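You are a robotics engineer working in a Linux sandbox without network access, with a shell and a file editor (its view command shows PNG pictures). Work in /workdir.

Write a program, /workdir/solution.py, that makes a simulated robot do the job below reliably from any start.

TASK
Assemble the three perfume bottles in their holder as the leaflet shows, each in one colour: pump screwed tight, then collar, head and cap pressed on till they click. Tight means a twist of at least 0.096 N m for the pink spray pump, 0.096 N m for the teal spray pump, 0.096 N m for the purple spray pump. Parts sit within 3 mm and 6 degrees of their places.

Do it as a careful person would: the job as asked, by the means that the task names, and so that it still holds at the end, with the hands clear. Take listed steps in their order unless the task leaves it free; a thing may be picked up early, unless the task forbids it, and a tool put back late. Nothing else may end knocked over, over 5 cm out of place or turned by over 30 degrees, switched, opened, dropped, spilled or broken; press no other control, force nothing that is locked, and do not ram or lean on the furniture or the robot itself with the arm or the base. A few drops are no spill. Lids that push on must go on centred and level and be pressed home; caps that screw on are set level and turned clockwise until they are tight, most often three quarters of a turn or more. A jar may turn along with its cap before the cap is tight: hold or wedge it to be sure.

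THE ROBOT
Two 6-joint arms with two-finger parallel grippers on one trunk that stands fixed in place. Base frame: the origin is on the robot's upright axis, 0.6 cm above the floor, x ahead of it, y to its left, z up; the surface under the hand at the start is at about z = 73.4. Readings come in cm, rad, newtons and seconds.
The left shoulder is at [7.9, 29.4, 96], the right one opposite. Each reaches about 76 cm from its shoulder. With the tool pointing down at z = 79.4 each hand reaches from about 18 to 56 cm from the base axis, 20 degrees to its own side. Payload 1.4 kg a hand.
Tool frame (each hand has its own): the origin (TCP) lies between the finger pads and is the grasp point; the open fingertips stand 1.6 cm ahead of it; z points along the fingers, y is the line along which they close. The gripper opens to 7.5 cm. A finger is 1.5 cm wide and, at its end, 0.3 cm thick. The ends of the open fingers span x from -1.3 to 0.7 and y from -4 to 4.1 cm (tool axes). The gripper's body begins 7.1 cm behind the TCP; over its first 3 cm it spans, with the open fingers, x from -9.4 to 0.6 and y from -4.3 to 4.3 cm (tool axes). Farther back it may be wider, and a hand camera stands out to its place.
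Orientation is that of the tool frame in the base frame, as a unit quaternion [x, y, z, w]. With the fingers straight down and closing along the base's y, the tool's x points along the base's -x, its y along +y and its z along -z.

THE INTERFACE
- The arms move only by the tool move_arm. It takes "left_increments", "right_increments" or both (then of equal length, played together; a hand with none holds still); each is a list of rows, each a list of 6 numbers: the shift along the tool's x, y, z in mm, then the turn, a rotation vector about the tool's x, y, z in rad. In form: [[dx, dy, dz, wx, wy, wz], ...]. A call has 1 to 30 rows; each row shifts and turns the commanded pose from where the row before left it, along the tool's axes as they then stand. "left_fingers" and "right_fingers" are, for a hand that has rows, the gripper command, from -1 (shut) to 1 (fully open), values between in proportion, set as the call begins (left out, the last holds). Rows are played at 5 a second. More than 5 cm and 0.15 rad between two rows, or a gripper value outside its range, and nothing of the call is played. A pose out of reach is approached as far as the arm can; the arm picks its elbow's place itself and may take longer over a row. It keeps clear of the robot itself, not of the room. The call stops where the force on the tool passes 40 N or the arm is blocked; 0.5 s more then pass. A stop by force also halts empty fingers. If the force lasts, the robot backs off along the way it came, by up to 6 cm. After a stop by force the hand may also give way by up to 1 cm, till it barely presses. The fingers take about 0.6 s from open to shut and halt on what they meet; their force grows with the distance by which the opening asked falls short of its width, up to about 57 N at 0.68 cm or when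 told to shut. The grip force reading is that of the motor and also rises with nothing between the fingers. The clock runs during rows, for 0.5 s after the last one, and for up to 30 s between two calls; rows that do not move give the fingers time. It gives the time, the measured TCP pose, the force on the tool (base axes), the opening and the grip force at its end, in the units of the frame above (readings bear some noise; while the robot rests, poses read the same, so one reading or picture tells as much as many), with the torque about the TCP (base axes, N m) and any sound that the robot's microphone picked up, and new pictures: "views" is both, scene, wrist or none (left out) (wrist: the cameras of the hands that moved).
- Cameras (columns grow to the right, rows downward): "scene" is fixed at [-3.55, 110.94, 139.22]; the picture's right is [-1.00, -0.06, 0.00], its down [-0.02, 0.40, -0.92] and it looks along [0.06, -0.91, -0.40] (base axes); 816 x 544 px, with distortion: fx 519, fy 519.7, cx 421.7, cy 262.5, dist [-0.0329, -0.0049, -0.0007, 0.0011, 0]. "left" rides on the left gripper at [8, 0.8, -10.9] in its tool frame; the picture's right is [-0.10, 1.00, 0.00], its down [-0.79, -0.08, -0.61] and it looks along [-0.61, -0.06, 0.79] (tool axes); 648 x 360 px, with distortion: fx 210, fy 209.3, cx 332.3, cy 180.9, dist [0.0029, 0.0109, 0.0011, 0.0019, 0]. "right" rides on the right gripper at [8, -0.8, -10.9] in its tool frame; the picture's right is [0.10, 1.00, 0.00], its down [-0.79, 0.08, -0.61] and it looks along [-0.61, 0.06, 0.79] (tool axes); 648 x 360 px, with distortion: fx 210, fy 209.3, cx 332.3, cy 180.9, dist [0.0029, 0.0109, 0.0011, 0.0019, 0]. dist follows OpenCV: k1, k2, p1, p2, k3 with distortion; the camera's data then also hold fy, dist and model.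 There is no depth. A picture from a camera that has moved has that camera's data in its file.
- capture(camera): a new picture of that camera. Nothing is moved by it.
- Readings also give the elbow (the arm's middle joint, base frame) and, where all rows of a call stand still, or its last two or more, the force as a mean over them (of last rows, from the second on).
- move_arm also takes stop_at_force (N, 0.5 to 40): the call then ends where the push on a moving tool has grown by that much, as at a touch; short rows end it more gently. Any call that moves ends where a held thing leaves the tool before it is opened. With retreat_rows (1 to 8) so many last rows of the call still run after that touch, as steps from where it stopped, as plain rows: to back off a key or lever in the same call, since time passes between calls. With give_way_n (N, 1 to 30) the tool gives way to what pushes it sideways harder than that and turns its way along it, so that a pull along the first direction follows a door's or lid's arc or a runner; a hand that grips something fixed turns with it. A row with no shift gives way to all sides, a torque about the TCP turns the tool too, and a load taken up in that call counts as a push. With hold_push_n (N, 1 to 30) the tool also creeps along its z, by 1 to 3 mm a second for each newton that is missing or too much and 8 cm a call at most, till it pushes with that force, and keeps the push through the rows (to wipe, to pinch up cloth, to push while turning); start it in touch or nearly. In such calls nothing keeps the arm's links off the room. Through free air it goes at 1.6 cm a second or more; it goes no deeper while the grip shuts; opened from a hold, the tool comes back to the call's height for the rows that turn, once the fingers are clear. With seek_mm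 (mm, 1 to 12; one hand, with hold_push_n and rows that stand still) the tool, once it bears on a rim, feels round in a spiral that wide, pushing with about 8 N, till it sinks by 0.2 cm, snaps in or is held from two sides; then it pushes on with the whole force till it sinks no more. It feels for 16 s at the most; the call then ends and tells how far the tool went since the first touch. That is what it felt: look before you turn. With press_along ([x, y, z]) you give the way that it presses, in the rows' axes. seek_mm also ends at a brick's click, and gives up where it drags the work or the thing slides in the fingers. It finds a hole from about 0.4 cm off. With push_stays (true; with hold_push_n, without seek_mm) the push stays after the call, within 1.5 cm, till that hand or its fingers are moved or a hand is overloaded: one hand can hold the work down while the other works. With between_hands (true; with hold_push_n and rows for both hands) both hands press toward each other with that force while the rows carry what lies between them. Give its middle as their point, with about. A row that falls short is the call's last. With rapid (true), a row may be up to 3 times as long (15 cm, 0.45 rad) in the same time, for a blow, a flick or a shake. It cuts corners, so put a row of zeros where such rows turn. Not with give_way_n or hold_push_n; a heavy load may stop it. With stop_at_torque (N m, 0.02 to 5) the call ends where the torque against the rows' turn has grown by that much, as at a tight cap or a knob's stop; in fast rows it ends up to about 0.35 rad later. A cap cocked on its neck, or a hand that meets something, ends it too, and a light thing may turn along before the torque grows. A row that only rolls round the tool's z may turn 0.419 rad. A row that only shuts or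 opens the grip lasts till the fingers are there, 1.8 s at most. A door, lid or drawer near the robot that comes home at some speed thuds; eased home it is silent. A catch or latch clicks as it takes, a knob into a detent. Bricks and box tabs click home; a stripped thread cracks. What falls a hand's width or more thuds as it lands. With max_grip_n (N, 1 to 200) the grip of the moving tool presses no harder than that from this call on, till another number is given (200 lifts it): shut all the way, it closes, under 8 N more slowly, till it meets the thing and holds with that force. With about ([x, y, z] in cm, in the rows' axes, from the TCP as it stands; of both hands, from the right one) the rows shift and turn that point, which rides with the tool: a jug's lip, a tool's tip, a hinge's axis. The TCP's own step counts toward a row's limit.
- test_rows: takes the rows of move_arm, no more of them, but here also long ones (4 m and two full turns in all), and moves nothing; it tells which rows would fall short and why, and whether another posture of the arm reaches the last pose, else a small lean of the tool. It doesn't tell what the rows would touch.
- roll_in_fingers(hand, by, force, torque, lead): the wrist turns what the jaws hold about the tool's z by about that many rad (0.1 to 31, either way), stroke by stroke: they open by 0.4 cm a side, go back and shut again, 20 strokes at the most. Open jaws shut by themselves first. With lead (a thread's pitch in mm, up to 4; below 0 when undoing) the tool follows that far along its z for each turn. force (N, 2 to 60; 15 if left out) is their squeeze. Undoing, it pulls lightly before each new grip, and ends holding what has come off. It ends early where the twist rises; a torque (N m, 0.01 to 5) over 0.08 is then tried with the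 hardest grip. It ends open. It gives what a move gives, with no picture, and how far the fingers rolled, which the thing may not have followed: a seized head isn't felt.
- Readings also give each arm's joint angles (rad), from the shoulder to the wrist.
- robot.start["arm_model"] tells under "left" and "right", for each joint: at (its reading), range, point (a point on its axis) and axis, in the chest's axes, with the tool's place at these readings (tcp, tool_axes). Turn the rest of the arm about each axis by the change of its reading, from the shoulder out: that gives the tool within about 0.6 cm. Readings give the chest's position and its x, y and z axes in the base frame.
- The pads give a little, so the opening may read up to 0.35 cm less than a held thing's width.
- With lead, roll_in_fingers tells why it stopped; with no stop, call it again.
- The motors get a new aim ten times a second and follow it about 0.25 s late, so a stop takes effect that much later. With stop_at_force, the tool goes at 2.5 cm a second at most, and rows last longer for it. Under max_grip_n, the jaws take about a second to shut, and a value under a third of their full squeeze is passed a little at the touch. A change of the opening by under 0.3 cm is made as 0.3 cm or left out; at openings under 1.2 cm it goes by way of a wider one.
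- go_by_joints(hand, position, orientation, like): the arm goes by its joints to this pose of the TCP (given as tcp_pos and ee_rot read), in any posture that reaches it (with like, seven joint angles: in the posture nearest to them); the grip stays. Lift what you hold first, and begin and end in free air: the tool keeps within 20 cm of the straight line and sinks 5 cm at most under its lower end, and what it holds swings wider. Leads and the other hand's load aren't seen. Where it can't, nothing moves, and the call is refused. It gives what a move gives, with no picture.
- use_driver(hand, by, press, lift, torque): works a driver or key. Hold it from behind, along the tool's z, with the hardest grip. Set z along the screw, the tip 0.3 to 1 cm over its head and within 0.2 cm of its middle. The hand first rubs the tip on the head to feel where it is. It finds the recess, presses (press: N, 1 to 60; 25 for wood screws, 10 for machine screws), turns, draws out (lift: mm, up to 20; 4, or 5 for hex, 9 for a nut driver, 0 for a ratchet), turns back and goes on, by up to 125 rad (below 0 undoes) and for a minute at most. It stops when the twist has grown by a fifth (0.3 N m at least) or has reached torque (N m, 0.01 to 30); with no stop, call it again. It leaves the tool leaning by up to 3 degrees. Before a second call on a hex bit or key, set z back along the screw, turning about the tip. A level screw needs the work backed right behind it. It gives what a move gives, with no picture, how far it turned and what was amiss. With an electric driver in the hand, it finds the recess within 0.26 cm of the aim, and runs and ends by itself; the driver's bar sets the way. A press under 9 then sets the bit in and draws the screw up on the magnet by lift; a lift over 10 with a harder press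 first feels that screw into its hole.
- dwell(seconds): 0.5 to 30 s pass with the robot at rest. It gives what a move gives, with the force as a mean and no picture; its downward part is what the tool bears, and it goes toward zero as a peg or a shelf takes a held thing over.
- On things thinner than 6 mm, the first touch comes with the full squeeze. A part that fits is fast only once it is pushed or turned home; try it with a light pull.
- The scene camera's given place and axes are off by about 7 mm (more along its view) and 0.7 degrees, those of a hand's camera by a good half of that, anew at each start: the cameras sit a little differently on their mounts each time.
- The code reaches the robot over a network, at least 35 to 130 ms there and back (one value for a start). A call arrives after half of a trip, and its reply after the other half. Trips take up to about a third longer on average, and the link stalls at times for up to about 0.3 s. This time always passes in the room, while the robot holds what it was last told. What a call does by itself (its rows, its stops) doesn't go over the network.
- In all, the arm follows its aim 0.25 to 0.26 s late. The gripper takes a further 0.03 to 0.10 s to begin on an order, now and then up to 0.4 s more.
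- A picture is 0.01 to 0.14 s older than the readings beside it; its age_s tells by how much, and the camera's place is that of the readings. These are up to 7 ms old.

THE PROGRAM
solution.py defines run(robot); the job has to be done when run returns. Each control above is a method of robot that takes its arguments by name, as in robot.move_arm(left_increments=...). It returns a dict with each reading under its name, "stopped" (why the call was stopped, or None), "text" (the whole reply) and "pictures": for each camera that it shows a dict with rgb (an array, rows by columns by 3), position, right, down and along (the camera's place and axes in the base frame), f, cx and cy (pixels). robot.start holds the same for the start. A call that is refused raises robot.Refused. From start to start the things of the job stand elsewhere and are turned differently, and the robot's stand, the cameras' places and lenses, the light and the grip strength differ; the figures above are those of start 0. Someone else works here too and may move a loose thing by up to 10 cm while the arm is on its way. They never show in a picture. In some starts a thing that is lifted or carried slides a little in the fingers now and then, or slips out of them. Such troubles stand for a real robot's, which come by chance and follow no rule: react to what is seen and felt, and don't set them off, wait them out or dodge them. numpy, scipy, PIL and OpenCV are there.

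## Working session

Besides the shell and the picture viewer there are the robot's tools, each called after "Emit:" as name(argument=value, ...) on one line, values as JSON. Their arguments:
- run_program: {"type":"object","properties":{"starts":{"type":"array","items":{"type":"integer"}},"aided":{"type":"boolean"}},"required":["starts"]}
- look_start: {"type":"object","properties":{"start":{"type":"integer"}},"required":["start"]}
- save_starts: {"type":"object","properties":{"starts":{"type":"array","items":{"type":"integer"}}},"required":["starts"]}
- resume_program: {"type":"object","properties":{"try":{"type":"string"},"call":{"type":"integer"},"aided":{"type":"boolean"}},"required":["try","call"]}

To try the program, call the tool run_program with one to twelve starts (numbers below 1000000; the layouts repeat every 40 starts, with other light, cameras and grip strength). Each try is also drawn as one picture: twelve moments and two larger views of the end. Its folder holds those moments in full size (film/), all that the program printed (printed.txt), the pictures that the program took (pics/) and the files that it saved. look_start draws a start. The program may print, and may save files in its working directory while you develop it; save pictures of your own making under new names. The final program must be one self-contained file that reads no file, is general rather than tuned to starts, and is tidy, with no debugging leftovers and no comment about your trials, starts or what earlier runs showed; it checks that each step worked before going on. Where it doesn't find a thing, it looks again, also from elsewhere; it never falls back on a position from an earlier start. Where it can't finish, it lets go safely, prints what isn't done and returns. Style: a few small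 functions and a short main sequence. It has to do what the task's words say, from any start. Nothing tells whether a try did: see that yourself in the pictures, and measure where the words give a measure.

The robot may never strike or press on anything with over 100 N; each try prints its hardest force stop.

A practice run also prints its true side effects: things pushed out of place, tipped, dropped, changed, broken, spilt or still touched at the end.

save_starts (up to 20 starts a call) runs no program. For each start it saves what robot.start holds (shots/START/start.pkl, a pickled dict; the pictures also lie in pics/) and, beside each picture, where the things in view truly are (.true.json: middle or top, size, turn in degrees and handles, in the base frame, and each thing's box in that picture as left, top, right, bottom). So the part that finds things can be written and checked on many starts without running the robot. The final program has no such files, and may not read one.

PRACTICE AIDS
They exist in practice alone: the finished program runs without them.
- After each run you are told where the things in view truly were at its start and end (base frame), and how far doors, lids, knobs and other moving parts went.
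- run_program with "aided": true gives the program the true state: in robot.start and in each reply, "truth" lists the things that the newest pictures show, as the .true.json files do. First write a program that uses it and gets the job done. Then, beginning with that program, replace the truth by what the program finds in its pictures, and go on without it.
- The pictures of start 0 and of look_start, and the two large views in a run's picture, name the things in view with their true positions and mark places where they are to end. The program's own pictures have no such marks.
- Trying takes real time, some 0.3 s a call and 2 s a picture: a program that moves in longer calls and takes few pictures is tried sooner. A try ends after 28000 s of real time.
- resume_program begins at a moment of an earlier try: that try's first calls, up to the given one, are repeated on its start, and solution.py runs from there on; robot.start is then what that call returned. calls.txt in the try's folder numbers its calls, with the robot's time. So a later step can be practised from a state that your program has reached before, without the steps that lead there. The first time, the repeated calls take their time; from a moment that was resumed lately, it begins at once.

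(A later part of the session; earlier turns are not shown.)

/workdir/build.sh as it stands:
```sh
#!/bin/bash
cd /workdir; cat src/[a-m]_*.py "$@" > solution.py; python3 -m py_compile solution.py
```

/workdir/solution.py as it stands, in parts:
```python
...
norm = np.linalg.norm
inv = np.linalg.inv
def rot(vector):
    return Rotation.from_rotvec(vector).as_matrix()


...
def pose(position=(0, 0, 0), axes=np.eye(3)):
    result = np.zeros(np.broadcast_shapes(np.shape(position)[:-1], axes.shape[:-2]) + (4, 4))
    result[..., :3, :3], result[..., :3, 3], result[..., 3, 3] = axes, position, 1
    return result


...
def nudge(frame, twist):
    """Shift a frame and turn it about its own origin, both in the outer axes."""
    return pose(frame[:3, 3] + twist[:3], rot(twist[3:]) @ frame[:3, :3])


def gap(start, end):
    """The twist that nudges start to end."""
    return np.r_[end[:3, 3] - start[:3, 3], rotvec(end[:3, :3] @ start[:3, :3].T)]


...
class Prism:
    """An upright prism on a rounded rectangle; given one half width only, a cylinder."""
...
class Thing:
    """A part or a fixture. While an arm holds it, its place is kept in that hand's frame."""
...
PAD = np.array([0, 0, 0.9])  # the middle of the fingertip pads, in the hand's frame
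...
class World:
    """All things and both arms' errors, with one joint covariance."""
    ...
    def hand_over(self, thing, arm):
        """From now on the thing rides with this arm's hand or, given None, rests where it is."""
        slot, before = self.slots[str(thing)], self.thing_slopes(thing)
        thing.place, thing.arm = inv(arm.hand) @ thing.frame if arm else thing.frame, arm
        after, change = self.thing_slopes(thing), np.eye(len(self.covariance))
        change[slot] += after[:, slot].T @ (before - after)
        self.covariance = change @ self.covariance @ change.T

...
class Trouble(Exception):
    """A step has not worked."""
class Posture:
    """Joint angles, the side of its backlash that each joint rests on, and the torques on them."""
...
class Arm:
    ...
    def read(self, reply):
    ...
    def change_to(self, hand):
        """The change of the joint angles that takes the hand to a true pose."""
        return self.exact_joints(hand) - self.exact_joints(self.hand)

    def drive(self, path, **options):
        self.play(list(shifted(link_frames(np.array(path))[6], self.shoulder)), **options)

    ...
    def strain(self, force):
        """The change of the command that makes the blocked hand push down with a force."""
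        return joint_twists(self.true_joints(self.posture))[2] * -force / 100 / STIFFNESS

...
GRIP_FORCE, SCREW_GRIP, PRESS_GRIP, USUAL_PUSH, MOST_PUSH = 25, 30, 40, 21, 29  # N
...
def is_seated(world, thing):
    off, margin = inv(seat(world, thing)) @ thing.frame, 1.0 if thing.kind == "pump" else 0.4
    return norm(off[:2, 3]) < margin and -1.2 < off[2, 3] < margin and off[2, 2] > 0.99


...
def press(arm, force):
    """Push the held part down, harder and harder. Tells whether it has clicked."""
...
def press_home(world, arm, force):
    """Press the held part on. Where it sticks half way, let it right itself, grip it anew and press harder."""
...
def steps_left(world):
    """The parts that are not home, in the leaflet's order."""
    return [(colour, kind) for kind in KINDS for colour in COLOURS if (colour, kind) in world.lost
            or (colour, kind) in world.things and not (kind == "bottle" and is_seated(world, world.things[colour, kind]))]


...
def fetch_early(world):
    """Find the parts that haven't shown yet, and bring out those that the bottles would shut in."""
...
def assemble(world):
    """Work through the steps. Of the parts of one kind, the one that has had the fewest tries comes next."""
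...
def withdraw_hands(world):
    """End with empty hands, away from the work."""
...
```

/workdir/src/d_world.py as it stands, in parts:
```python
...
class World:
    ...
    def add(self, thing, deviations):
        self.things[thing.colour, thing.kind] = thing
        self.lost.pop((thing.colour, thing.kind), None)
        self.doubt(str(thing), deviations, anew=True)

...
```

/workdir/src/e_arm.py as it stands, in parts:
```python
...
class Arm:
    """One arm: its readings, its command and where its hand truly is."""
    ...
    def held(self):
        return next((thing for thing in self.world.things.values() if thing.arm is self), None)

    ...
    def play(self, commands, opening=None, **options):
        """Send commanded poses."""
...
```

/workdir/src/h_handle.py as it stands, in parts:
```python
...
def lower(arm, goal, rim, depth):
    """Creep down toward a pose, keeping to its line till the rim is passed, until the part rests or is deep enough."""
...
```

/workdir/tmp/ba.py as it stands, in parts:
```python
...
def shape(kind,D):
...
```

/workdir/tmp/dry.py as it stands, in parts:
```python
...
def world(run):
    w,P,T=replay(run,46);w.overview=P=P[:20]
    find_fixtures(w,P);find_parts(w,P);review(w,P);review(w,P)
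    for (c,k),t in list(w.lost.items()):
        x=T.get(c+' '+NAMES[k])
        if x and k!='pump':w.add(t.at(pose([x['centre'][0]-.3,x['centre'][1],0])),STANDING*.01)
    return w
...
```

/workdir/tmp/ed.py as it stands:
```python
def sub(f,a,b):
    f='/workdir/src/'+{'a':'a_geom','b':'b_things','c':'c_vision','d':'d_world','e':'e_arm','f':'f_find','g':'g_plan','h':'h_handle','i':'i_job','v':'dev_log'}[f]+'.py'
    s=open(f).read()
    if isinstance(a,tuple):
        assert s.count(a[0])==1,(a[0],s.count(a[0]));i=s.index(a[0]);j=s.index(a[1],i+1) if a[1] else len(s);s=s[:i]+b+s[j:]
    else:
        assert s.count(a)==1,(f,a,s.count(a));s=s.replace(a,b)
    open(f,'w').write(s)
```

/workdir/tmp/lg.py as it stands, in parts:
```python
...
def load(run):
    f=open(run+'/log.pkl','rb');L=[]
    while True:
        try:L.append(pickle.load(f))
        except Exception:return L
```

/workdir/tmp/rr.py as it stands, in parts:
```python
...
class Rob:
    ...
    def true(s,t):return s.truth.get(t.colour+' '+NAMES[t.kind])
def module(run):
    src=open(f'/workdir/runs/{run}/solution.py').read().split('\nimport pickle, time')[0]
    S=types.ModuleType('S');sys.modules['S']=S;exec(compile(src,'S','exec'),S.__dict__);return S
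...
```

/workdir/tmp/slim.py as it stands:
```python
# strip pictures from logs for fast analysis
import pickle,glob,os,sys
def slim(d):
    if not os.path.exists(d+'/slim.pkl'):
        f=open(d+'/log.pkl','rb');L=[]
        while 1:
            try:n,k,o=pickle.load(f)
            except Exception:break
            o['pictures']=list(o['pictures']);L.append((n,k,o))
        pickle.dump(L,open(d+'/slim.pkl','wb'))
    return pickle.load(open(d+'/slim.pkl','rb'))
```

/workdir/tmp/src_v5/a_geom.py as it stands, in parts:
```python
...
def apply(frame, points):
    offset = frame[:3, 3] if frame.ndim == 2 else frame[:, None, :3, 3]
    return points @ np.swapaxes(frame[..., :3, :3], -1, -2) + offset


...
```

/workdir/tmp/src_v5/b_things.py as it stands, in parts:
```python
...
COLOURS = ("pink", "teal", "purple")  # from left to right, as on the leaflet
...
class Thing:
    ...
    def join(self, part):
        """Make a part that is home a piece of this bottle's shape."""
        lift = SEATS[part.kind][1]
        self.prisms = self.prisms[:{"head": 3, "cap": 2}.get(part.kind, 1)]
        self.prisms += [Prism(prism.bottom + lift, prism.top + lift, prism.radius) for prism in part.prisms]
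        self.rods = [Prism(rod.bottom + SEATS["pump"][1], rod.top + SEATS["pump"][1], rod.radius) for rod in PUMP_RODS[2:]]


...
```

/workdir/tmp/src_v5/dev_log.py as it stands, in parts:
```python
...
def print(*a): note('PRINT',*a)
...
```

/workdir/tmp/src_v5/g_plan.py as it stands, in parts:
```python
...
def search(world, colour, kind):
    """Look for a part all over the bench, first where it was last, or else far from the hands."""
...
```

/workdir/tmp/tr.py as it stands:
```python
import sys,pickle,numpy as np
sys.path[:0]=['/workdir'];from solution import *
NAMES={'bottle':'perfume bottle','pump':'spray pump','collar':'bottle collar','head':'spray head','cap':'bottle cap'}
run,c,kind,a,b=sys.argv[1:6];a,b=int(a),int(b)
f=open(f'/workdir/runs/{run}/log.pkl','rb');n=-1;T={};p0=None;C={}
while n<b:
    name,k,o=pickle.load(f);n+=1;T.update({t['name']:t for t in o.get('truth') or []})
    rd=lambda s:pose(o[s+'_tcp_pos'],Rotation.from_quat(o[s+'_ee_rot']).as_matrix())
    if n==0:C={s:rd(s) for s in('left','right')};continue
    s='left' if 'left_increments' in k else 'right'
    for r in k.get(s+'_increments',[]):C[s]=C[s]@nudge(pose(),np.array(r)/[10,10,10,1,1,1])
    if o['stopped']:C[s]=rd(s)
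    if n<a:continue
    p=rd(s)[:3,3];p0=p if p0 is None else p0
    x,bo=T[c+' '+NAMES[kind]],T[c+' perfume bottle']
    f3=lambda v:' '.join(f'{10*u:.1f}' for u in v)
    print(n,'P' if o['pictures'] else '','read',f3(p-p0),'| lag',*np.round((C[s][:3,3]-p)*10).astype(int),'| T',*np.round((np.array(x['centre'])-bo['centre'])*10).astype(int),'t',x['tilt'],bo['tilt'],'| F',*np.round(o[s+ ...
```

```bash
cd /workdir && ./build.sh; for s in 5 9; do grep -A14 "stopped': " runs/030_start$s/notes.txt | cut -c1-330 | grep -v '~~' ; done | head -24; python3 tmp/tr.py 030_start5 teal collar 866 877; python3 tmp/tr.py 030_start9 teal collar 1011 1021; awk -F'[][]' '$2>1190' runs/030_start0/notes.txt | cut -c1-130 | head -70
```

```text
[875]   ! {'stopped': 'stopped in row 2 (right hand): the force on the tool passed its limit at 40 N (the readings are from after the stop); the commanded pose is now the measured one', 'heard': 'snap', 'stopped in row 2 (right hand)': 'the force on the tool passed its limit at 40 N (the readings are from after the stop); the co
[875] PRINT Trying again, since the right arm was stopped: stopped in row 2 (right hand): the force on the tool passed its limit at 40 N (the readings are from after the stop); the commanded pose is now the measured one.
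[877] Traceback (most recent call last):
  File "solution.py", line 1985, in run
    try:_run(REC)
  File "solution.py", line 1907, in run
    assemble(world)
  File "solution.py", line 1888, in assemble
    attempt(world, step, advance)
  File "solution.py", line 1863, in attempt
    work(world, world.things[step])
[1019]   ! {'stopped': 'stopped in row 2 (right hand): the force on the tool passed its limit at 40 N (the readings are from after the stop); the commanded pose is now the measured one', 'heard': 'snap', 'stopped in row 2 (right hand)': 'the force on the tool passed its limit at 40 N (the readings are from after the stop); the c
[1019] PRINT Trying again, since the right arm was stopped: stopped in row 2 (right hand): the force on the tool passed its limit at 40 N (the readings are from after the stop); the commanded pose is now the measured one.
[1021] Traceback (most recent call last):
  File "solution.py", line 1985, in run
    try:_run(REC)
  File "solution.py", line 1907, in run
    assemble(world)
  File "solution.py", line 1888, in assemble
    attempt(world, step, advance)
  File "solution.py", line 1863, in attempt
    work(world, world.things[step])
866  read 0.0 0.0 0.0 | lag -1 -1 -7 | T 0 0 37 t 0 0 | F 0 0 3 
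867  read 0.1 0.0 -0.1 | lag -2 -1 -8 | T 0 0 37 t 0 0 | F 0 1 3 
868  read 0.1 0.0 -0.2 | lag -2 -1 -10 | T 0 0 37 t 0 0 | F 1 0 4 
869  read -0.2 0.3 -0.4 | lag -1 -1 -11 | T 0 0 37 t 0 0 | F 1 0 5 
870  read -0.1 0.0 -0.2 | lag -1 -1 -11 | T 0 0 37 t 0 0 | F 0 0 6 
871  read 0.0 -0.2 -0.7 | lag -4 -1 -17 | T 0 0 37 t 0 0 | F 1 1 10 
872  read -0.2 0.2 -1.2 | lag -7 -3 -23 | T 0 0 37 t 0 0 | F -2 -2 10 
873  read -0.2 0.3 -1.6 | lag -10 -4 -30 | T 0 0 37 t 0 0 | F -1 0 13 
874  read -0.4 0.6 -2.1 | lag -13 -5 -36 | T 0 0 37 t 1 0 | F 0 -1 17 
875  read 0.3 -0.3 -7.2 | lag 0 0 0 | T 0 0 29 t 0 0 | F 1 0 1 snap
876  read -0.7 -0.4 -9.0 | lag 1 0 2 | T 0 0 29 t 0 0 | F -2 -1 1 
877  read -2.4 0.3 70.3 | lag 2 -1 6 | T 0 0 29 t 0 0 | F -1 -1 -3 
1011  read 0.0 0.0 0.0 | lag 0 -1 -8 | T 0 0 37 t 0 0 | F -1 0 3 
1012  read 0.2 -0.3 -0.3 | lag -1 -1 -9 | T 0 0 37 t 0 0 | F -6 -4 3 
1013  read 0.4 -0.3 -0.1 | lag -1 -1 -11 | T 0 0 37 t 0 0 | F -4 -4 3 
1014  read 0.3 -0.1 0.1 | lag -1 -1 -12 | T 0 0 37 t 0 0 | F -2 0 5 
1015  read 0.9 0.4 0.1 | lag -1 -1 -12 | T 1 1 37 t 0 0 | F 0 0 2 
1016  read 0.8 0.1 -0.4 | lag -8 -6 -22 | T 0 1 37 t 0 0 | F 1 1 7 
1017  read 0.6 0.2 -0.6 | lag -14 -11 -31 | T 0 1 37 t 0 0 | F 0 0 9 
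1018  read 0.6 -0.3 -1.1 | lag -20 -16 -40 | T 0 1 37 t 1 0 | F 0 1 12 
1019  read -0.4 1.4 -7.8 | lag 0 0 0 | T 0 0 30 t 0 0 | F 0 0 0 snap
1020  read -1.6 0.5 -8.0 | lag 1 1 0 | T 0 0 30 t 0 0 | F -1 -1 1 
1021  read -1.5 -0.9 66.0 | lag 1 2 7 | T 0 0 30 t 0 0 | F 0 -1 -2 
[1205]   lower 1.1 1.3 -0.4 T [0. 0.] top 7.1 yaw 94.0 tilt 0 btilt 0
[1208]   ! {'heard': 'snap'} 
[1209]   press True 21 2.52 T [0. 0.] top 6.9 yaw 93.0 tilt 0 btilt 0
[1215] ADVANCE teal collar [53.59 -2.94  0.82] up 1.00 cpu 118
[1215]   plan teal collar 6.7 right seat lean 24 rel 24 w 2.8
[1230]   picked 3.08 22.2 [-0.09  0.02 -0.3   0.   -0.01 -0.  ]
[1257]   lower 0.3 -0.0 8.3 T [0.1 0.2] top 8.4 yaw -84.0 tilt 15 btilt 0
[1266]   press False 21 3.08 T [0.1 0.1] top 8.3 yaw -85.0 tilt 13 btilt 0
[1275]   sticks False T [0.1 0.1] top 9.1 yaw -84.0 tilt 12 btilt 0
[1301]   lower 0.1 0.1 8.7 T [0.2 0.2] top 8.6 yaw -84.0 tilt 13 btilt 0
[1310]   press False 21 3.08 T [0.2 0.2] top 8.6 yaw -83.0 tilt 20 btilt 0
[1315]   sticks False T [0.1 0.2] top 9.3 yaw -83.0 tilt 20 btilt 1
[1353]   lower 0.6 0.4 7.0 T [0.2 0.2] top 8.6 yaw -83.0 tilt 20 btilt 0
[1361]   press False 21 3.08 T [0.2 0.2] top 8.6 yaw -83.0 tilt 19 btilt 0
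[1369]   sticks False T [0.2 0.1] top 9.5 yaw -84.0 tilt 18 btilt 0
[1398]   lower 0.6 -0.6 6.8 T [0.1 0.2] top 8.6 yaw -83.0 tilt 18 btilt 0
[1410]   press False 29 3.08 T [0.2 0.2] top 8.6 yaw -83.0 tilt 18 btilt 0
[1417]   sticks False T [0.1 0.1] top 9.2 yaw -83.0 tilt 18 btilt 1
[1447]   lower -0.3 0.3 6.1 T [0.2 0.1] top 8.5 yaw -84.0 tilt 18 btilt 0
[1455]   press False 21 3.08 T [0.2 0.2] top 8.6 yaw -84.0 tilt 18 btilt 0
[1461]   sticks False T [0.2 0.2] top 9.4 yaw -84.0 tilt 18 btilt 0
[1493]   lower 0.1 0.4 8.4 T [0.2 0.3] top 8.8 yaw -83.0 tilt 18 btilt 0
[1501]   press False 21 3.08 T [0.3 0.3] top 8.8 yaw -83.0 tilt 22 btilt 0
[1506]   sticks False T [0.2 0.3] top 9.6 yaw -83.0 tilt 22 btilt 0
[1538]   lower 1.6 1.1 7.3 T [0.2 0.2] top 8.7 yaw -83.0 tilt 21 btilt 0
[1547]   press False 21 3.08 T [0.2 0.2] top 8.6 yaw -83.0 tilt 20 btilt 0
[1552]   sticks False T [0.1 0.2] top 9.6 yaw -83.0 tilt 20 btilt 0
[1581]   lower 0.0 -0.0 6.4 T [0.2 0.2] top 8.6 yaw -83.0 tilt 20 btilt 0
[1593]   press False 29 3.09 T [0.2 0.2] top 8.6 yaw -84.0 tilt 19 btilt 0
[1602]   low {'teal collar': (0.0, 0)}
[1616]   lower 0.7 0.3 2.0 T [0.2 0.2] top 8.7 yaw -84.0 tilt 16 btilt 0
[1617]   sticks True T [0.2 0.2] top 8.7 yaw -84.0 tilt 16 btilt 0
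[1631]   press False 29 3.09 T [0.1 0.1] top 8.5 yaw -84.0 tilt 15 btilt 0
[1645]   press False 29 3.09 T [0.  0.1] top 8.2 yaw -84.0 tilt 10 btilt 0
[1659]   press False 29 3.09 T [0. 0.] top 7.7 yaw -85.0 tilt 5 btilt 0
[1659] PRINT Trying again, since the teal collar sticks but doesn't click.
[1661] ADVANCE teal bottle [42.62  4.26  4.42] up 1.00 cpu 125
[1661]   plan teal collar 6.9 left [48.61 21.15 -0.05] lean 12 rel 12 w 2.8
[1679]   picked 3.09 21.5 [-0.02 -0.03 -0.16 -0.   -0.01 -0.  ]
[1709]   lower 0.3 -0.3 -1.5 T [ 5.9 16.7] top 1.1 yaw -54.0 tilt 0 btilt 0
[1716] ADVANCE teal collar [48.54 21.12  0.81] up 1.00 cpu 151
[1716]   plan teal collar 6.9 left seat lean 12 rel 12 w 2.8
[1732]   picked 2.56 22.5 [-0.05 -0.02 -0.14 -0.   -0.01 -0.02]
[1757]   lower 0.1 0.3 14.4 T [ 0.  -0.1] top 8.3 yaw -76.0 tilt 1 btilt 0
[1779]   lower -0.4 0.3 14.7 T [ 0.1 -0.1] top 8.4 yaw -76.0 tilt 1 btilt 0
[1812]   lower 0.4 0.2 1.2 T [ 0.  -0.1] top 7.1 yaw -76.0 tilt 1 btilt 0
[1817]   ! {'heard': 'snap'} 
[1818]   press True 21 2.53 T [0. 0.] top 6.9 yaw -76.0 tilt 0 btilt 0
[1824] ADVANCE purple collar [ 24.9  -21.45   0.83] up 1.00 cpu 154
[1824]   plan purple collar 6.8 right seat lean 12 rel 12 w 2.8
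[1840]   picked 2.58 20.6 [-0.15  0.03 -0.1   0.   -0.01 -0.  ]
[1873]   lower 0.4 0.1 6.3 T [0. 0.] top 7.7 yaw 18.0 tilt 1 btilt 0
[1881]   press False 21 2.53 T [0. 0.] top 7.7 yaw 18.0 tilt 1 btilt 0
[1885]   sticks False T [0. 0.] top 8.4 yaw 18.0 tilt 2 btilt 0
[1921]   lower 0.1 -0.2 -0.6 T [0.  0.1] top 7.1 yaw 18.0 tilt 2 btilt 0
[1925]   ! {'heard': 'snap'} 
[1926]   press True 21 2.53 T [0.  0.1] top 7.0 yaw 18.0 tilt 0 btilt 0
[1932] ADVANCE pink head [27.67 -5.64  0.61] up 1.00 cpu 157
[1932]   plan pink head 6.9 left seat lean 6 rel 6 w 1.36
[1948]   picked 1.32 24.4 [ 0.04 -0.01 -0.09 -0.   -0.    0.  ]
[1970]   lower 0.6 -0.2 -0.1 T [ 0.  -0.1] top 8.9 yaw -8.0 tilt 1 btilt 0
[1976]   ! {'heard': 'snap'} 
[1977]   press True 21 1.29 T [0. 0.] top 8.3 yaw -8.0 tilt 1 btilt 0
[1983] ADVANCE teal head [24.4   3.74  0.63] up 1.00 cpu 160
[1983]   plan teal head 6.9 left seat lean 12 rel 12 w 1.36
[1999]   picked 1.32 25.3 [-0.28 -0.01 -0.02  0.   -0.    0.01]
[2027]   lower 0.5 -0.2 1.2 T [ 0.1 -0.1] top 8.9 yaw 47.0 tilt 0 btilt 0
[2034]   ! {'heard': 'snap'} 
[2035]   press True 21 1.3 T [ 0.  -0.1] top 8.3 yaw 47.0 tilt 1 btilt 0
[2041] ADVANCE purple head [45.42 25.78  0.62] up 1.00 cpu 163
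```

```bash
cd /workdir && cat > tmp/pstat.py <<'E'
import re,glob,sys,collections
S=collections.defaultdict(list)
for run in sorted(sum([glob.glob('/workdir/runs/'+a) for a in sys.argv[1:]],[])):
    cur=None
    for l in open(run+'/notes.txt'):
        m=re.search(r'plan (\w+) (\w+) \S+ \w+ (seat|\[)',l)
        if m:
            cur=[] if m[3]=='seat' else None
            if cur is not None:S[m[2]].append(cur)
        elif cur is not None:
            if m:=re.search(r'  lower \S+ \S+ (\S+)',l):cur.append(str(round(float(m[1]))))
            elif m:=re.search(r'press (\w+) (\d+)',l):cur.append(m[1][0])
            elif 'sticks True' in l:cur.append('S')
            elif 'PRINT Trying' in l:cur.append('!');cur=None
            elif 'ADVANCE' in l:cur=None
for k,v in S.items():
    def plain(x):
        if k=='bottle':return len(x)==1 and x[0]!='!' and int(x[0])<3
        if k=='pump':return len(x)==2 and x[1]!='!' and int(x[1])<4
        return len(x)==2 and x[1]=='T' and int(x[0])<=(2 if k!='head' else 3)
    print(k,len(v),'plain',sum(map(plain,v)),' | '.join(' '.join(x) for x in v if not plain(x)))
E
python3 tmp/pstat.py '029_*' '030_*'; awk -F'[][]' '$2>2040' runs/030_start0/notes.txt | cut -c1-130 | grep -v -E "picked|plan|heard"; grep -B6 -A4 "shifted in" runs/030_start8/notes.txt | cut -c1-150
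```

```text
bottle 62 plain 51 3 F | ! | ! | 15 0 | ! | ! | 6 F | ! | ! | ! | 14 0
pump 60 plain 52 37 14 14 14 14 14 14 14 14 14 14 13 14 13 14 ! | 40 24 18 17 ! | 44 40 -7 | 39 7 | 39 10 5 | ! | ! | !
collar 49 plain 26 5 T | 11 12 -2 T | 5 T | 6 T | 12 12 -1 T | 6 T | ! | 8 F 9 F 7 F 7 F 6 F 8 F 7 F 6 F 2 S F F F ! | 14 15 1 T | 6 F -1 T | 6 T | 5 T | ! | 6 T | 7 T | 5 T | 5 ! | 12 12 0 T | 6 T | 6 T | 13 12 0 T | 12 14 0 T | 7 !
head 42 plain 40 2 F 2 F 0 S T | 1 F 1 S T
cap 45 plain 41 -3 F 13 1 T | ! | ! | !
[2041] ADVANCE purple head [45.42 25.78  0.62] up 1.00 cpu 163
[2084]   lower 0.4 -0.6 0.0 T [ 0.  -0.1] top 8.9 yaw -112.0 tilt 0 btilt 0
[2092]   press True 21 1.29 T [0. 0.] top 8.3 yaw -112.0 tilt 0 btilt 0
[2098] ADVANCE pink cap [30.62 14.96  1.78] up 1.00 cpu 166
[2110] PRINT Trying again, since the left jaws shut to 0.0 cm on something 3.3 cm wide.
[2112] ADVANCE pink cap [30.59 14.98  1.79] up 1.00 cpu 167
[2114]   low {'pink cap': (0.0, np.int64(3))}
[2114] PRINT Trying again, since the pink cap isn't where it was.
[2114] SEARCH pink cap
[2119]   found pink cap 0.77 [33.02 10.16  1.8 ] 1.0
[2119] ADVANCE teal cap [50.42 41.54  1.77] up 1.00 cpu 169
[2172]   lower 0.1 -0.8 -0.6 T [0. 0.] top 9.3 yaw 82.0 tilt 0 btilt 0
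[2178]   press True 21 3.18 T [-0.1  0. ] top 9.2 yaw 82.0 tilt 0 btilt 0
[2184] ADVANCE purple cap [23.92 16.97  1.81] up 1.00 cpu 172
[2228]   lower -0.3 0.1 -0.2 T [0.  0.1] top 9.2 yaw 83.0 tilt 0 btilt 0
[2233]   press True 21 3.18 T [0. 0.] top 9.1 yaw 83.0 tilt 0 btilt 0
[2239] ADVANCE pink cap [32.79 10.2   1.78] up 1.00 cpu 175
[2291]   lower 0.6 0.1 -0.8 T [0. 0.] top 9.3 yaw 159.0 tilt 0 btilt 0
[2297]   press True 21 3.21 T [0. 0.] top 9.2 yaw 159.0 tilt 0 btilt 0
[2308] PRINT All three bottles are assembled.
[2308] END cpu 177
[217] ADVANCE pink pump [34.16 18.86  1.1 ] up -0.01 cpu 33
[217]   plan pink pump 5.5 left seat lean 42 rel -48 w 2.06
[233]   low {'pink pump': (0.1, 0)}
[233]   picked 2.01 21.8 [ 0.17 -0.04  0.22  0.   -0.02 -0.  ]
[235]   low {'pink pump': (0.0, 0)}
[237]   low {'pink pump': (0.0, 0)}
[237] PRINT Trying again, since the pink pump has shifted in the jaws.
[239]   low {'pink pump': (0.0, 0)}
[241]   low {'pink pump': (0.41, 0)}
[243]   low {'pink pump': (0.41, 0)}
[266]   lower 1.4 -1.0 -3.6 T [-10.1 -20.2] top 1.6 yaw -117.0 tilt 89 btilt 0
```

```bash
cd /workdir && export OMP_NUM_THREADS=1; cat > tmp/bias.py <<'E'
import sys,glob,multiprocessing;from rr import *
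def one(run):
    S=module(run);R=Rob(run);S.print=lambda *a:None;out=[];lower=S.lower;play=S.Arm.play;REC=[]
    def pl(a,*x,**k):
        play(a,*x,**k);t=a.held
        if t and t.kind!='bottle' and (t.colour,'bottle') in a.world.things:
            b=a.world.things[t.colour,'bottle'];x,y=R.true(t),R.true(b)
            mid={'pump':-.9,'collar':.82,'head':.65,'cap':1.8}[t.kind]
            est=S.apply(t.frame,mid*S.Z)-S.apply(b.frame,3.1*S.Z);tr=np.array(x['centre'])-y['centre']
            ac=a.hand[:3,1];al=np.cross(ac,S.Z);d=tr-est
            REC.append([d@al,d@ac,d[2],np.degrees(np.arcsin(a.hand[:3,2]@al)),a.side=='left',S.COLOURS.index(t.colour),est@al,est@ac,np.hypot(*est[:2])])
    def lo(a,goal,rim,depth):
        n=len(REC);r=lower(a,goal,rim,depth)
        if rim>0 and a.held.kind!='bottle':out.append((run,R.n,a.held.kind,rim,r,np.mean(REC[n-2:n+2],0)))
        return r
    S.lower=lo;S.Arm.play=pl
    try:go(S,R)
    except KeyError:pass
    return out
runs=sorted(os.path.basename(r) for a in sys.argv[2:] for r in glob.glob('/workdir/runs/'+a))
pickle.dump(sum(multiprocessing.Pool(2,maxtasksperchild=1).map(one,runs,1),[]),open(sys.argv[1],'wb'))
E
cd tmp; timeout 575 python3 bias.py b30.pkl '030_*'; ls b30.pkl
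```

```text
b30.pkl
```

```bash
cd /workdir/tmp && export OMP_NUM_THREADS=1; timeout 575 python3 bias.py b29.pkl '029_*'; cat > bias2.py <<'E'
import pickle,numpy as np,sys
np.set_printoptions(precision=2,suppress=True,linewidth=170)
D=sum([pickle.load(open(f,'rb')) for f in sys.argv[1:]],[])
for k,rim in(('pump',4.7),('pump',1.45),('collar',1.45),('head',.2),('cap',1.25)):
    seen=set();v=[]
    for run,n,kk,r,h,x in D:
        if kk==k and r==rim and (run,x[5]) not in seen:seen.add((run,x[5]));v.append(np.r_[x,h])
    v=np.array(v);v=v[np.abs(v[:,:2]).max(1)<.3];print(k,rim,len(v),'mean',v[:,:3].mean(0)*10,'sd',v[:,:3].std(0)*10,'| by colour',*[v[v[:,5]==c,:2].mean(0)*10 for c in range(3)],'| R,L',*[v[v[:,4]==c,:2].mean(0)*10 for c in range(2)],'slope/30deg',np.polyfit(v[:,3]/30,v[:,0]*10,1))
    if k=='collar':
        for lo,hi in((-1,.3),(.3,.9),(.9,3)):
            s=v[(v[:,-1]>lo)&(v[:,-1]<hi)];print('   ',lo,hi,len(s),s[:,:2].mean(0)*10,s[:,:2].std(0)*10,s[:,3].mean())
E
python3 bias2.py b29.pkl b30.pkl
```

```text
pump 4.7 50 mean [-0.02 -0.07 -0.64] sd [0.66 0.59 0.84] | by colour [-0.03 -0.07] [-0.09  0.1 ] [ 0.07 -0.23] | R,L [0.01 0.09] [-0.03 -0.2 ] slope/30deg [ 0.05 -0.07]
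pump 1.45 49 mean [-0.08  0.07 -0.57] sd [0.68 0.49 0.75] | by colour [-0.11  0.05] [-0.09  0.19] [-0.04 -0.04] | R,L [0.15 0.16] [-0.28 -0.02] slope/30deg [ 0.06 -0.14]
collar 1.45 46 mean [-0.08  0.11  0.05] sd [0.67 0.53 0.44] | by colour [-0.54  0.17] [0.16 0.01] [0.18 0.18] | R,L [0.09 0.11] [-0.5   0.11] slope/30deg [ 0.   -0.08]
    -1 0.3 26 [-0.19  0.13] [0.74 0.47] 18.857196842424678
    0.3 0.9 15 [-0.07  0.14] [0.54 0.42] 16.37306495527008
    0.9 3 5 [ 0.49 -0.05] [0.28 0.97] 27.533753873196567
head 0.2 42 mean [0.14 0.11 0.05] sd [0.7  0.51 0.43] | by colour [0.21 0.33] [ 0.08 -0.07] [0.12 0.07] | R,L [0.3  0.41] [ 0.03 -0.07] slope/30deg [0.   0.13]
cap 1.25 41 mean [-0.19  0.08  0.59] sd [0.61 0.52 1.23] | by colour [-0.34  0.16] [-0.3 -0.2] [0.07 0.28] | R,L [0.   0.19] [-0.27  0.03] slope/30deg [-0.47  0.11]
```

```bash
cd /workdir/tmp && grep -n "ADVANCE" ../runs/030_start1/notes.txt | sed -n '4,5p;11,16p' | cut -c1-60; python3 - <<'E'
import pickle,cv2,numpy as np
f=open('/workdir/runs/030_start1/log.pkl','rb');n=-1;ims=[]
want=[14,16,1255,1290]
while want:
    _,k,o=pickle.load(f);n+=1
    if n>=want[0] and o.get('pictures'):
        want.pop(0);ims.append(cv2.resize(list(o['pictures'].values())[-1]['rgb'][::-1,::-1,::-1],None,fx=1.4,fy=1.4,interpolation=cv2.INTER_CUBIC))
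cv2.imwrite('a.png',np.vstack([np.hstack(ims[:2]),np.hstack(ims[2:])]))
E
```

```text
16:[277] ADVANCE pink pump [52.23  2.68  1.06] up -0.01 cpu 
20:[317] ADVANCE pink pump [25.99 18.8   1.05] up 0.00 cpu 5
49:[884] ADVANCE pink collar [25.87 -5.08  0.84] up 1.00 cpu
55:[941] ADVANCE teal collar [ 30.35 -25.26   0.82] up 1.00 
61:[1012] ADVANCE purple collar [53.03 -6.47  0.82] up 1.00 
67:[1073] ADVANCE pink head [ 38.98 -11.07   0.63] up 1.00 c
73:[1138] ADVANCE teal head [45.29 16.73  0.61] up 1.00 cpu 
79:[1197] ADVANCE purple head [47.88 24.3   0.62] up 1.00 cp
```

View /workdir/tmp/a.png

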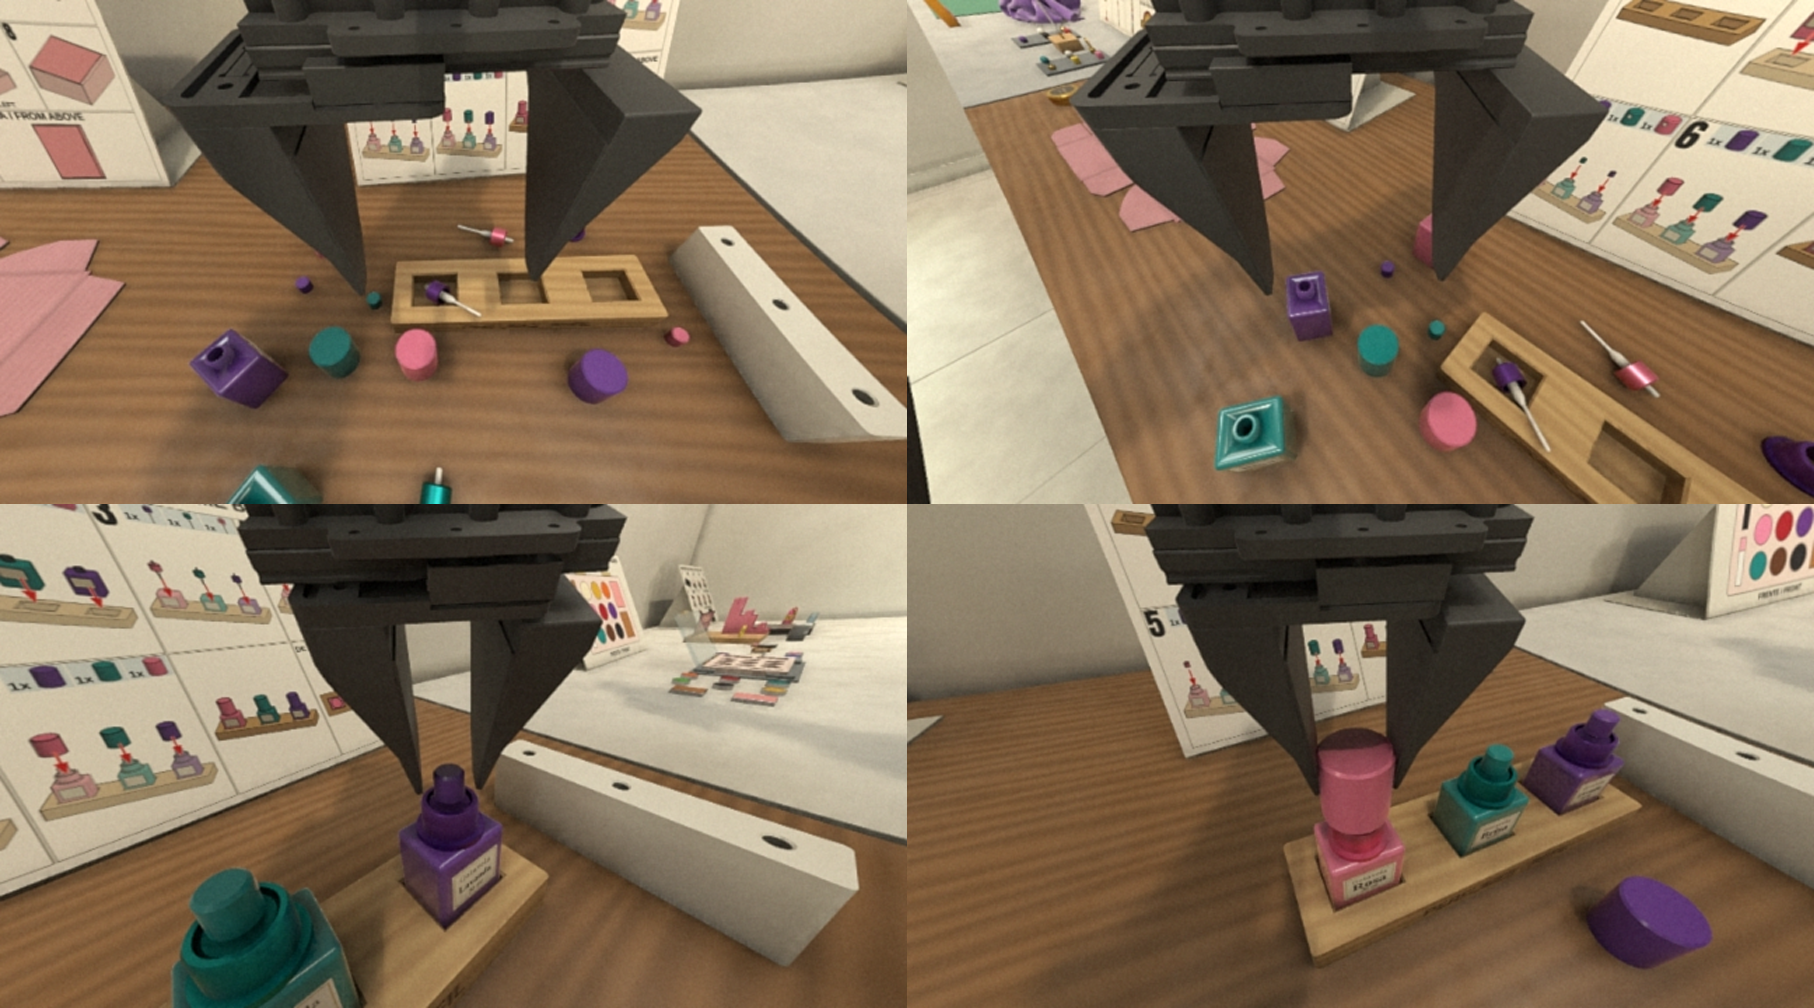

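```bash
cd /workdir/tmp && cat > catch.py <<'E'
from slim import *
import re,numpy as np
for run in sorted(sum([glob.glob('/workdir/runs/'+a) for a in sys.argv[1:]],[])):
    col=None
    for l in open(run+'/notes.txt'):
        m=re.search(r'plan (\w+) (\w+) \S+ \w+ (seat|\[)',l)
        if m:col,kind,_=m.groups()
        m=re.search(r'\[(\d+)\]   lower \S+ \S+ (\S+)',l)
        if m and kind=='collar' and 3<float(m[2])<8 and 'top 7' in l:
            n=int(m[1]);L=slim(run);T={};out=[]
            for i,(_,k,o) in enumerate(L[:n+14]):
                T.update({t['name']:t for t in o.get('truth') or []})
                if i>=n:
                    s='left' if 'left_increments' in k else 'right';c=T[col+' bottle collar'];b=T[col+' perfume bottle']
                    out.append(f"{10*(c['centre'][2]-b['centre'][2]):.0f}/{o[s+'_ft_force'][2]:.0f}"+('!' if o['stopped'] else '')+('*' if o.get('heard') else ''))
                    if o.get('heard'):break
            print(run[-2:],n,col,'yaw',round(c['yaw']-T[col+' spray pump']['yaw'])%90,' '.join(out))
E
python3 catch.py '02[359]_*' '030_*'
```

```text
20 964 pink yaw 13 38/6 38/6 38/7 37/10 37/14 30/12*
28 1550 teal yaw 72 37/3 33/2 30/5 30/7 29/9*
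22 979 teal yaw 81 37/3 37/5 30/2*
24 1656 purple yaw 67 37/5 37/6 37/9 37/11 37/13 30/12*
25 961 pink yaw 43 37/6 37/5 37/6 37/8 37/11 37/13 37/16 30/16*
28 1295 teal yaw 37 37/2 37/2 37/6 37/9 37/12 29/13*
t0 1873 purple yaw 73 37/5 37/5 37/8 37/9 37/14 37/18 37/18 37/24 37/2 37/-2 37/-2 41/-1 43/-0 49/-2
t1 999 teal yaw 48 37/6 37/4 37/6 37/10 37/12 37/15 30/15*
10 907 pink yaw 48 37/4 37/5 37/8 37/10 37/12 37/14 30/17*
23 1138 teal yaw 22 36/2 37/2 36/6 37/9 37/12 37/14 37/18 30/17*
t3 1164 purple yaw 43 37/5 37/5 37/7 36/9 29/12*
t5 809 pink yaw 46 37/5 37/5 37/7 37/11 29/12*
t5 869 teal yaw 77 37/5 37/6 37/10 37/10 37/13 37/17 29/1!*
t6 1058 teal yaw 11 37/6 37/1 37/8 36/11 36/12 29/14*
t6 1122 purple yaw 17 37/5 37/2 29/4*
t9 1014 teal yaw 70 37/5 37/2 37/7 37/9 37/12 30/-0!*
```

```bash
cd /workdir && ls tmp | tr '\n' ' '; sed -n '/^_run=run/,$p' runs/027_start25/solution.py | cut -c1-220 | tail -42; sed -n '/^_run=run/,$p' runs/024_start16/solution.py | cut -c1-220 | tail -30
```

```text
B.npy B2.pkl a.png a1.png b.png b29.pkl b30.pkl ba.py ba2.py ba3.py base0.py bias.py bias2.py bt2.py btilt.py catch.py col.py cov.py dev_map.py dims.py dry.py e1.py e2.py ed.py far.py far2.py far3.py fing.py fing2.py fitm.py fitn.py fito.py fr.py free.py kf.py kin.py lg.py lock.py mkw.py mont.py names.py p.png plot.py pnp0.py poses26.pkl poses29.pkl pstat.py q1.py q10.py q11.py q2.py q3.py q4.py q5.py q6.py q7.py q8.py q9.py r1.txt r2.txt refits.py relock.py rp.py rr.py s.png s1.pkl s2.pkl seek.py share2.py shares.py show.py slides.py slim.py sol_025_plain.py src_v1 src_v2 src_v3 src_v4 src_v5 sum.sh t1.py t2.py t3.py t4.py t5.py t6.py t7.py tj.py tk.pkl tr.py v1.py v2.py v3.py w0.pkl w1.pkl w10.pkl w11.pkl w12.pkl w13.pkl w14.pkl w15.pkl w16.pkl w17.pkl w18.pkl w19.pkl w2.pkl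 w20.pkl w21.pkl w22.pkl w23.pkl w24.pkl w25.pkl w26.pkl w27.pkl w28.pkl w3.pkl w30.pkl w4.pkl w5.pkl w6.pkl w7.pkl w8.pkl w9.pkl zoom.py 
```

```bash
cd /workdir && ls runs/027_start25 runs/024_start16 | tr '\n' ' '; tail -12 runs/027_start25/solution.py | cut -c1-200; echo ....; tail -32 runs/024_start16/solution.py | cut -c1-200; grep -l "b85\|b64" runs/*/solution.py | head
```

```text
runs/024_start16: calls.txt film film.png pics printed.txt solution.py  runs/027_start25: calls.txt film film.png map.pkl pics printed.txt solution.py             J,room=solve_joints(shifted(P,-a.shoulder))
            ok=room>.03
            if ok.sum()<12: continue
            i=np.flatnonzero(ok)
            if i[-1]-i[0]+1!=len(i) or P[i[-1],0,3]>20: continue
            P,J=P[i],J[i];cur=a.reading;rows=[]
            for q in P:
                rows.append((gap(pose(),inv(cur)@q)*[10,10,10,1,1,1]).tolist());cur=q
            try:t=robot.test_rows(**{a.side+'_increments':rows})['text']
            except robot.Refused as e:t='REFUSED '+str(e)
            out.append((opening,J,P,t));n+=1
    pickle.dump(out,open('map.pkl','wb'))
....
import numpy as np
from scipy.spatial.transform import Rotation
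def run(robot):
    o=robot.start;s='left' if o['left_finger_force']>5 else 'right'
    T={}
    def show(o):
        T.update({t['name']:t for t in o.get('truth') or []})
        p=np.array(o[s+'_tcp_pos'])
        n=min((n for n in T if n.split()[-1] in('collar','head','cap')),key=lambda n:np.linalg.norm(T[n]['centre']-p));b=T[n.split()[0]+' perfume bottle']
        print(o['time'],n,np.round(np.array(T[n]['centre'])-b['centre'],1),T[n]['tilt'],b['tilt'],b['centre'],o[s+'_ft_force'],o.get('heard'),o['stopped'],{k:v for k,v in o.items() if not k.startswith
    show(robot.move_arm(**{s+'_increments':[[0]*6]},views='wrist'))
    d=Rotation.from_quat(o[s+'_ee_rot']).inv().apply([0,0,-1])
    o=robot.move_arm(**{s+'_increments':[[0]*6]*2},hold_push_n=22,seek_mm=4,press_along=d.round(3).tolist(),views='wrist')
    show(o);print(o['text'][:300])
```

```bash
cd /workdir && cat > tmp/e3.py <<'E'
from ed import sub
sub('i','''        work(world, world.things[step])
''','''        if step in world.things:
            work(world, world.things[step])
''')
sub('h','< size + 0.45:','< size + 0.18:')
sub('g','"collar": (1.2, 0.5)','"collar": (1.2, 0.6)')
sub('h','[[0, 0], [1, 0], [-1, 0], [0, 0.6], [0, -0.6], [2, 0], [-2, 0],','[[0, 0], [-1, 0], [1, 0], [0, 0.6], [0, -0.6], [-2, 0], [2, 0],')
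sub('h',('def press_home(','    if not press('),'''def press_home(world, arm):
    """Press the held part on. Where it sticks half way, let it right itself, grip it anew and press harder."""
    thing = arm.held
    thing.presses += 1
    force = USUAL_PUSH if thing.presses % 4 else MOST_PUSH
''')
sub('h','''        thing = arm.held
        world.hand_over(thing, None)
        raise Trouble(f"the {thing} sticks but doesn't click")
''','''        world.hand_over(thing, None)
        raise Trouble(f"the {thing} sticks but doesn't click")
    if force == MOST_PUSH and not arm.clicks:
        raise Trouble(f"the {thing} doesn't go on as it is held")
''')
sub('h','''            thing.presses += 1
            return press_home(world, arm, USUAL_PUSH if thing.presses % 4 else MOST_PUSH)
''','''            return press_home(world, arm)
''')
E
cd tmp && python3 e3.py && cat > mkres.py <<'E'
# mkres.py RUN CALL [test.py]: build a solution that resumes with the saved model
import sys,pickle,base64,zlib,subprocess
sys.path[:0]=['/workdir/tmp','/workdir']
from slim import slim
subprocess.run('/workdir/build.sh')
from solution import *
run,call='/workdir/runs/'+sys.argv[1],int(sys.argv[2])
f=open(run+'/saves.pkl','rb')
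try:
    while 1:
        n,x=pickle.load(f)
        if n<=call:d=x
except EOFError:pass
L=slim(run);rd=lambda o,s:pose(o[s+'_tcp_pos'],Rotation.from_quat(o[s+'_ee_rot']).as_matrix())
C={s:rd(L[0][2],s) for s in('left','right')};T={}
for _,k,o in L[1:call+1]:
    s='left' if 'left_increments' in k else 'right';T.update({t['name']:t for t in o.get('truth') or []})
    for r in k[s+'_increments']:C[s]=C[s]@nudge(pose(),np.array(r)/[10,10,10,1,1,1])
    if o['stopped'] or 'out of reach' in o['text']:C[s]=rd(o,s)
for a in d['arms']:a['reply']=None;a['command']=C[a['side']]
d['side']=s;d['truth']=T
open('/workdir/tmp/dev_res.py','w').write(f'''
import base64,zlib
D=pickle.loads(zlib.decompress(base64.b64decode({base64.b64encode(zlib.compress(pickle.dumps(d)))!r})))
def restore(robot):
    w=World.__new__(World);w.covariance=D['cov'];w.overview=[];w.arms=[];robot.truth=D['truth']|robot.truth
    for x in D['arms']:
        a=Arm.__new__(Arm);vars(a).update(x);a.robot=robot;a.world=w;a.posture=Posture(x['pj'],x['pl']);w.arms.append(a)
    A={{a.side:a for a in w.arms}};w.slots={{A.get(k,k):v for k,v in D['slots'].items()}}
    def pr(v):p=Prism.__new__(Prism);vars(p).update(v);return p
    def th(x):t=Thing(x['kind'],x['colour']);vars(t).update(x);t.arm=A.get(x['arm']);t.prisms=list(map(pr,x['prisms']));t.rods=list(map(pr,x['rods']));return t
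    w.things,w.lost=({{(x['colour'],x['kind']):th(x) for x in D[k]}} for k in('things','lost'))
    for a in w.arms:a.read(robot.start);a.clicks=0
    return w,A[D['side']]
_votes=votes
def votes(pictures,points,colour):return _votes(pictures,points,colour) if pictures else np.ones(points.shape[:-1])
def _run(robot):test(*restore(robot))
def test(w,arm):
    fetch_early(w) if not any(is_seated(w,t) for t in w.things.values() if t.kind=='bottle') else 0
    assemble(w);withdraw_hands(w);print(steps_left(w))
'''+(open(sys.argv[3]).read() if sys.argv[3:] else ''))
subprocess.run(['/workdir/build.sh','src/dev_log.py','tmp/dev_res.py'])
E
cat > x1.py <<'E'
def test(w,arm):
    p=arm.reading[:3,3];T=REC.truth
    n=min((n for n in T if n.split()[-1] in('collar','head','cap')),key=lambda n:norm(T[n]['centre']-p))
    def show(tag):
        b=T[n.split()[0]+' perfume bottle'];builtins.print(tag,*np.round(10*(np.array(T[n]['centre'])-b['centre'])).astype(int),'t',T[n]['tilt'],b['tilt'],'yaw',T[n]['yaw'],'F',*arm.force.round().astype(int),arm.clicks,end=' | ')
    goal=arm.hand;pad=pose(apply(goal,PAD));show('0')
    arm.play([arm.command]*2,opening=0,max_grip_n=PRESS_GRIP)
    for k in range(10):
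        aim=arm.aim()
        arm.drive([aim+arm.change_to(pad@pose(axes=rot(t*Z))@inv(pad)@arm.hand) for t in .12*np.sin(np.arange(1,9)*np.pi/4)]);show('tw')
        if arm.clicks:break
        off=gap(arm.hand,goal)
        arm.drive([arm.aim()+arm.change_to(nudge(arm.hand,off*[.5,.5,0,.5,.5,.5]))+arm.strain(3)]*2);show('pr')
        if arm.clicks or arm.force[2]>21:break
E
python3 mkres.py 030_start5 869 x1.py
```

```text
(no output)
```

Emit:
resume_program(try="030_start5", call=869, aided=true)

```text
start 5: the program ran to its end; ended at 1175 s after 8 calls; force stops 0; side effects: per collar teal is still touched; picture: runs/031_start5/film.png
truly, at the start (base frame, cm): pink perfume bottle middle [46.5, 1.1, 76.7], turned 133.0 degrees; teal perfume bottle middle [25.8, -3.1, 76.7], turned 55.0 degrees; purple perfume bottle middle [51.5, -24.6, 76.7], turned 89.0 degrees; pink spray pump middle [36.2, -30.0, 74.6], turned 131.0 degrees; pink bottle collar middle [23.7, -27.8, 74.4], turned -166.0 degrees; pink spray head middle [57.1, -5.2, 74.2], turned -97.0 degrees; pink bottle cap middle [57.6, 1.1, 75.4], turned 96.0 degrees; teal spray pump middle [25.5, -11.2, 74.6], turned 159.0 degrees; teal bottle collar middle [29.3, -42.0, 74.4], turned 174.0 degrees; teal spray head middle [35.3, -23.3, 74.2], turned 109.0 degrees; teal bottle cap middle [38.5, 15.2, 75.4], turned 59.0 degrees; purple spray pump middle [43.0, -46.5, 74.6], turned 171.0 degrees; purple bottle collar middle [53.5, -42.5, 74.4], turned 76.0 degrees; purple spray head middle [23.6, -19.3, 74.2], turned -25.0 degrees; purple bottle cap middle [33.4, -3.7, 75.4], turned -43.0 degrees; pink gift box lid flap middle [46.7, 26.9, 73.7], turned to 0.0 degrees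 (shut 90.0, open 0.0)
truly, at the end (base frame, cm): pink perfume bottle middle [44.0, -9.0, 77.3], turned 79.0 degrees; teal perfume bottle middle [42.7, -17.4, 77.3], turned 81.0 degrees; purple perfume bottle middle [41.3, -25.8, 77.3], turned 79.0 degrees; pink spray pump middle [44.0, -9.0, 78.5], turned -150.0 degrees; pink bottle collar middle [44.0, -9.0, 80.2], turned -104.0 degrees; pink spray head middle [57.1, -5.2, 74.2], turned -97.0 degrees; pink bottle cap middle [57.6, 1.1, 75.4], turned 96.0 degrees; teal spray pump middle [42.7, -17.4, 78.5], turned -120.0 degrees; teal bottle collar middle [42.7, -17.4, 80.2], turned -135.0 degrees; teal spray head middle [35.3, -23.3, 74.2], turned 109.0 degrees; teal bottle cap middle [38.5, 15.2, 75.4], turned 59.0 degrees; purple spray pump middle [41.3, -25.8, 78.5], turned 140.0 degrees; purple bottle collar middle [53.5, -42.5, 74.4], turned 76.0 degrees; purple spray head middle [23.6, -19.3, 74.2], turned -25.0 degrees; purple bottle cap middle [33.6, -3.6, 75.4], turned -43.0 degrees; pink gift box right back ear middle [38.7, 45.9, 73.7], turned to 0.0 degrees (shut 90.0, open 0.0)
truly, parts that move: pink gift box lid flap turns from 90 (shut) to 0 (open) degrees: 0 at the start, 0 to 0 on the way, 0 at the end; pink gift box right lid wing turns from 90 (shut) to 0 (open) degrees: 0 at the start, 0 to 0 on the way, 0 at the end; pink gift box right back ear turns from 90 (shut) to 0 (open) degrees: 0 at the start, 0 to 0 on the way, 0 at the end
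0 0 0 37 t 0 0 yaw -135.0 F 1 0 6 0 | tw 1 0 31 t 0 0 yaw -135.0 F -6 -1 0 0 | pr 1 0 30 t 0 0 yaw -135.0 F 1 0 7 0 | tw 1 0 30 t 0 0 yaw -135.0 F -3 -1 4 0 | pr 1 0 30 t 0 0 yaw -135.0 F 0 -1 9 0 | tw 1 0 30 t 0 0 yaw -135.0 F -2 0 7 0 | pr 1 0 30 t 0 0 yaw -135.0 F -2 -1 10 0 | tw 0 0 29 t 0 0 yaw -135.0 F -4 0 9 1 |
```

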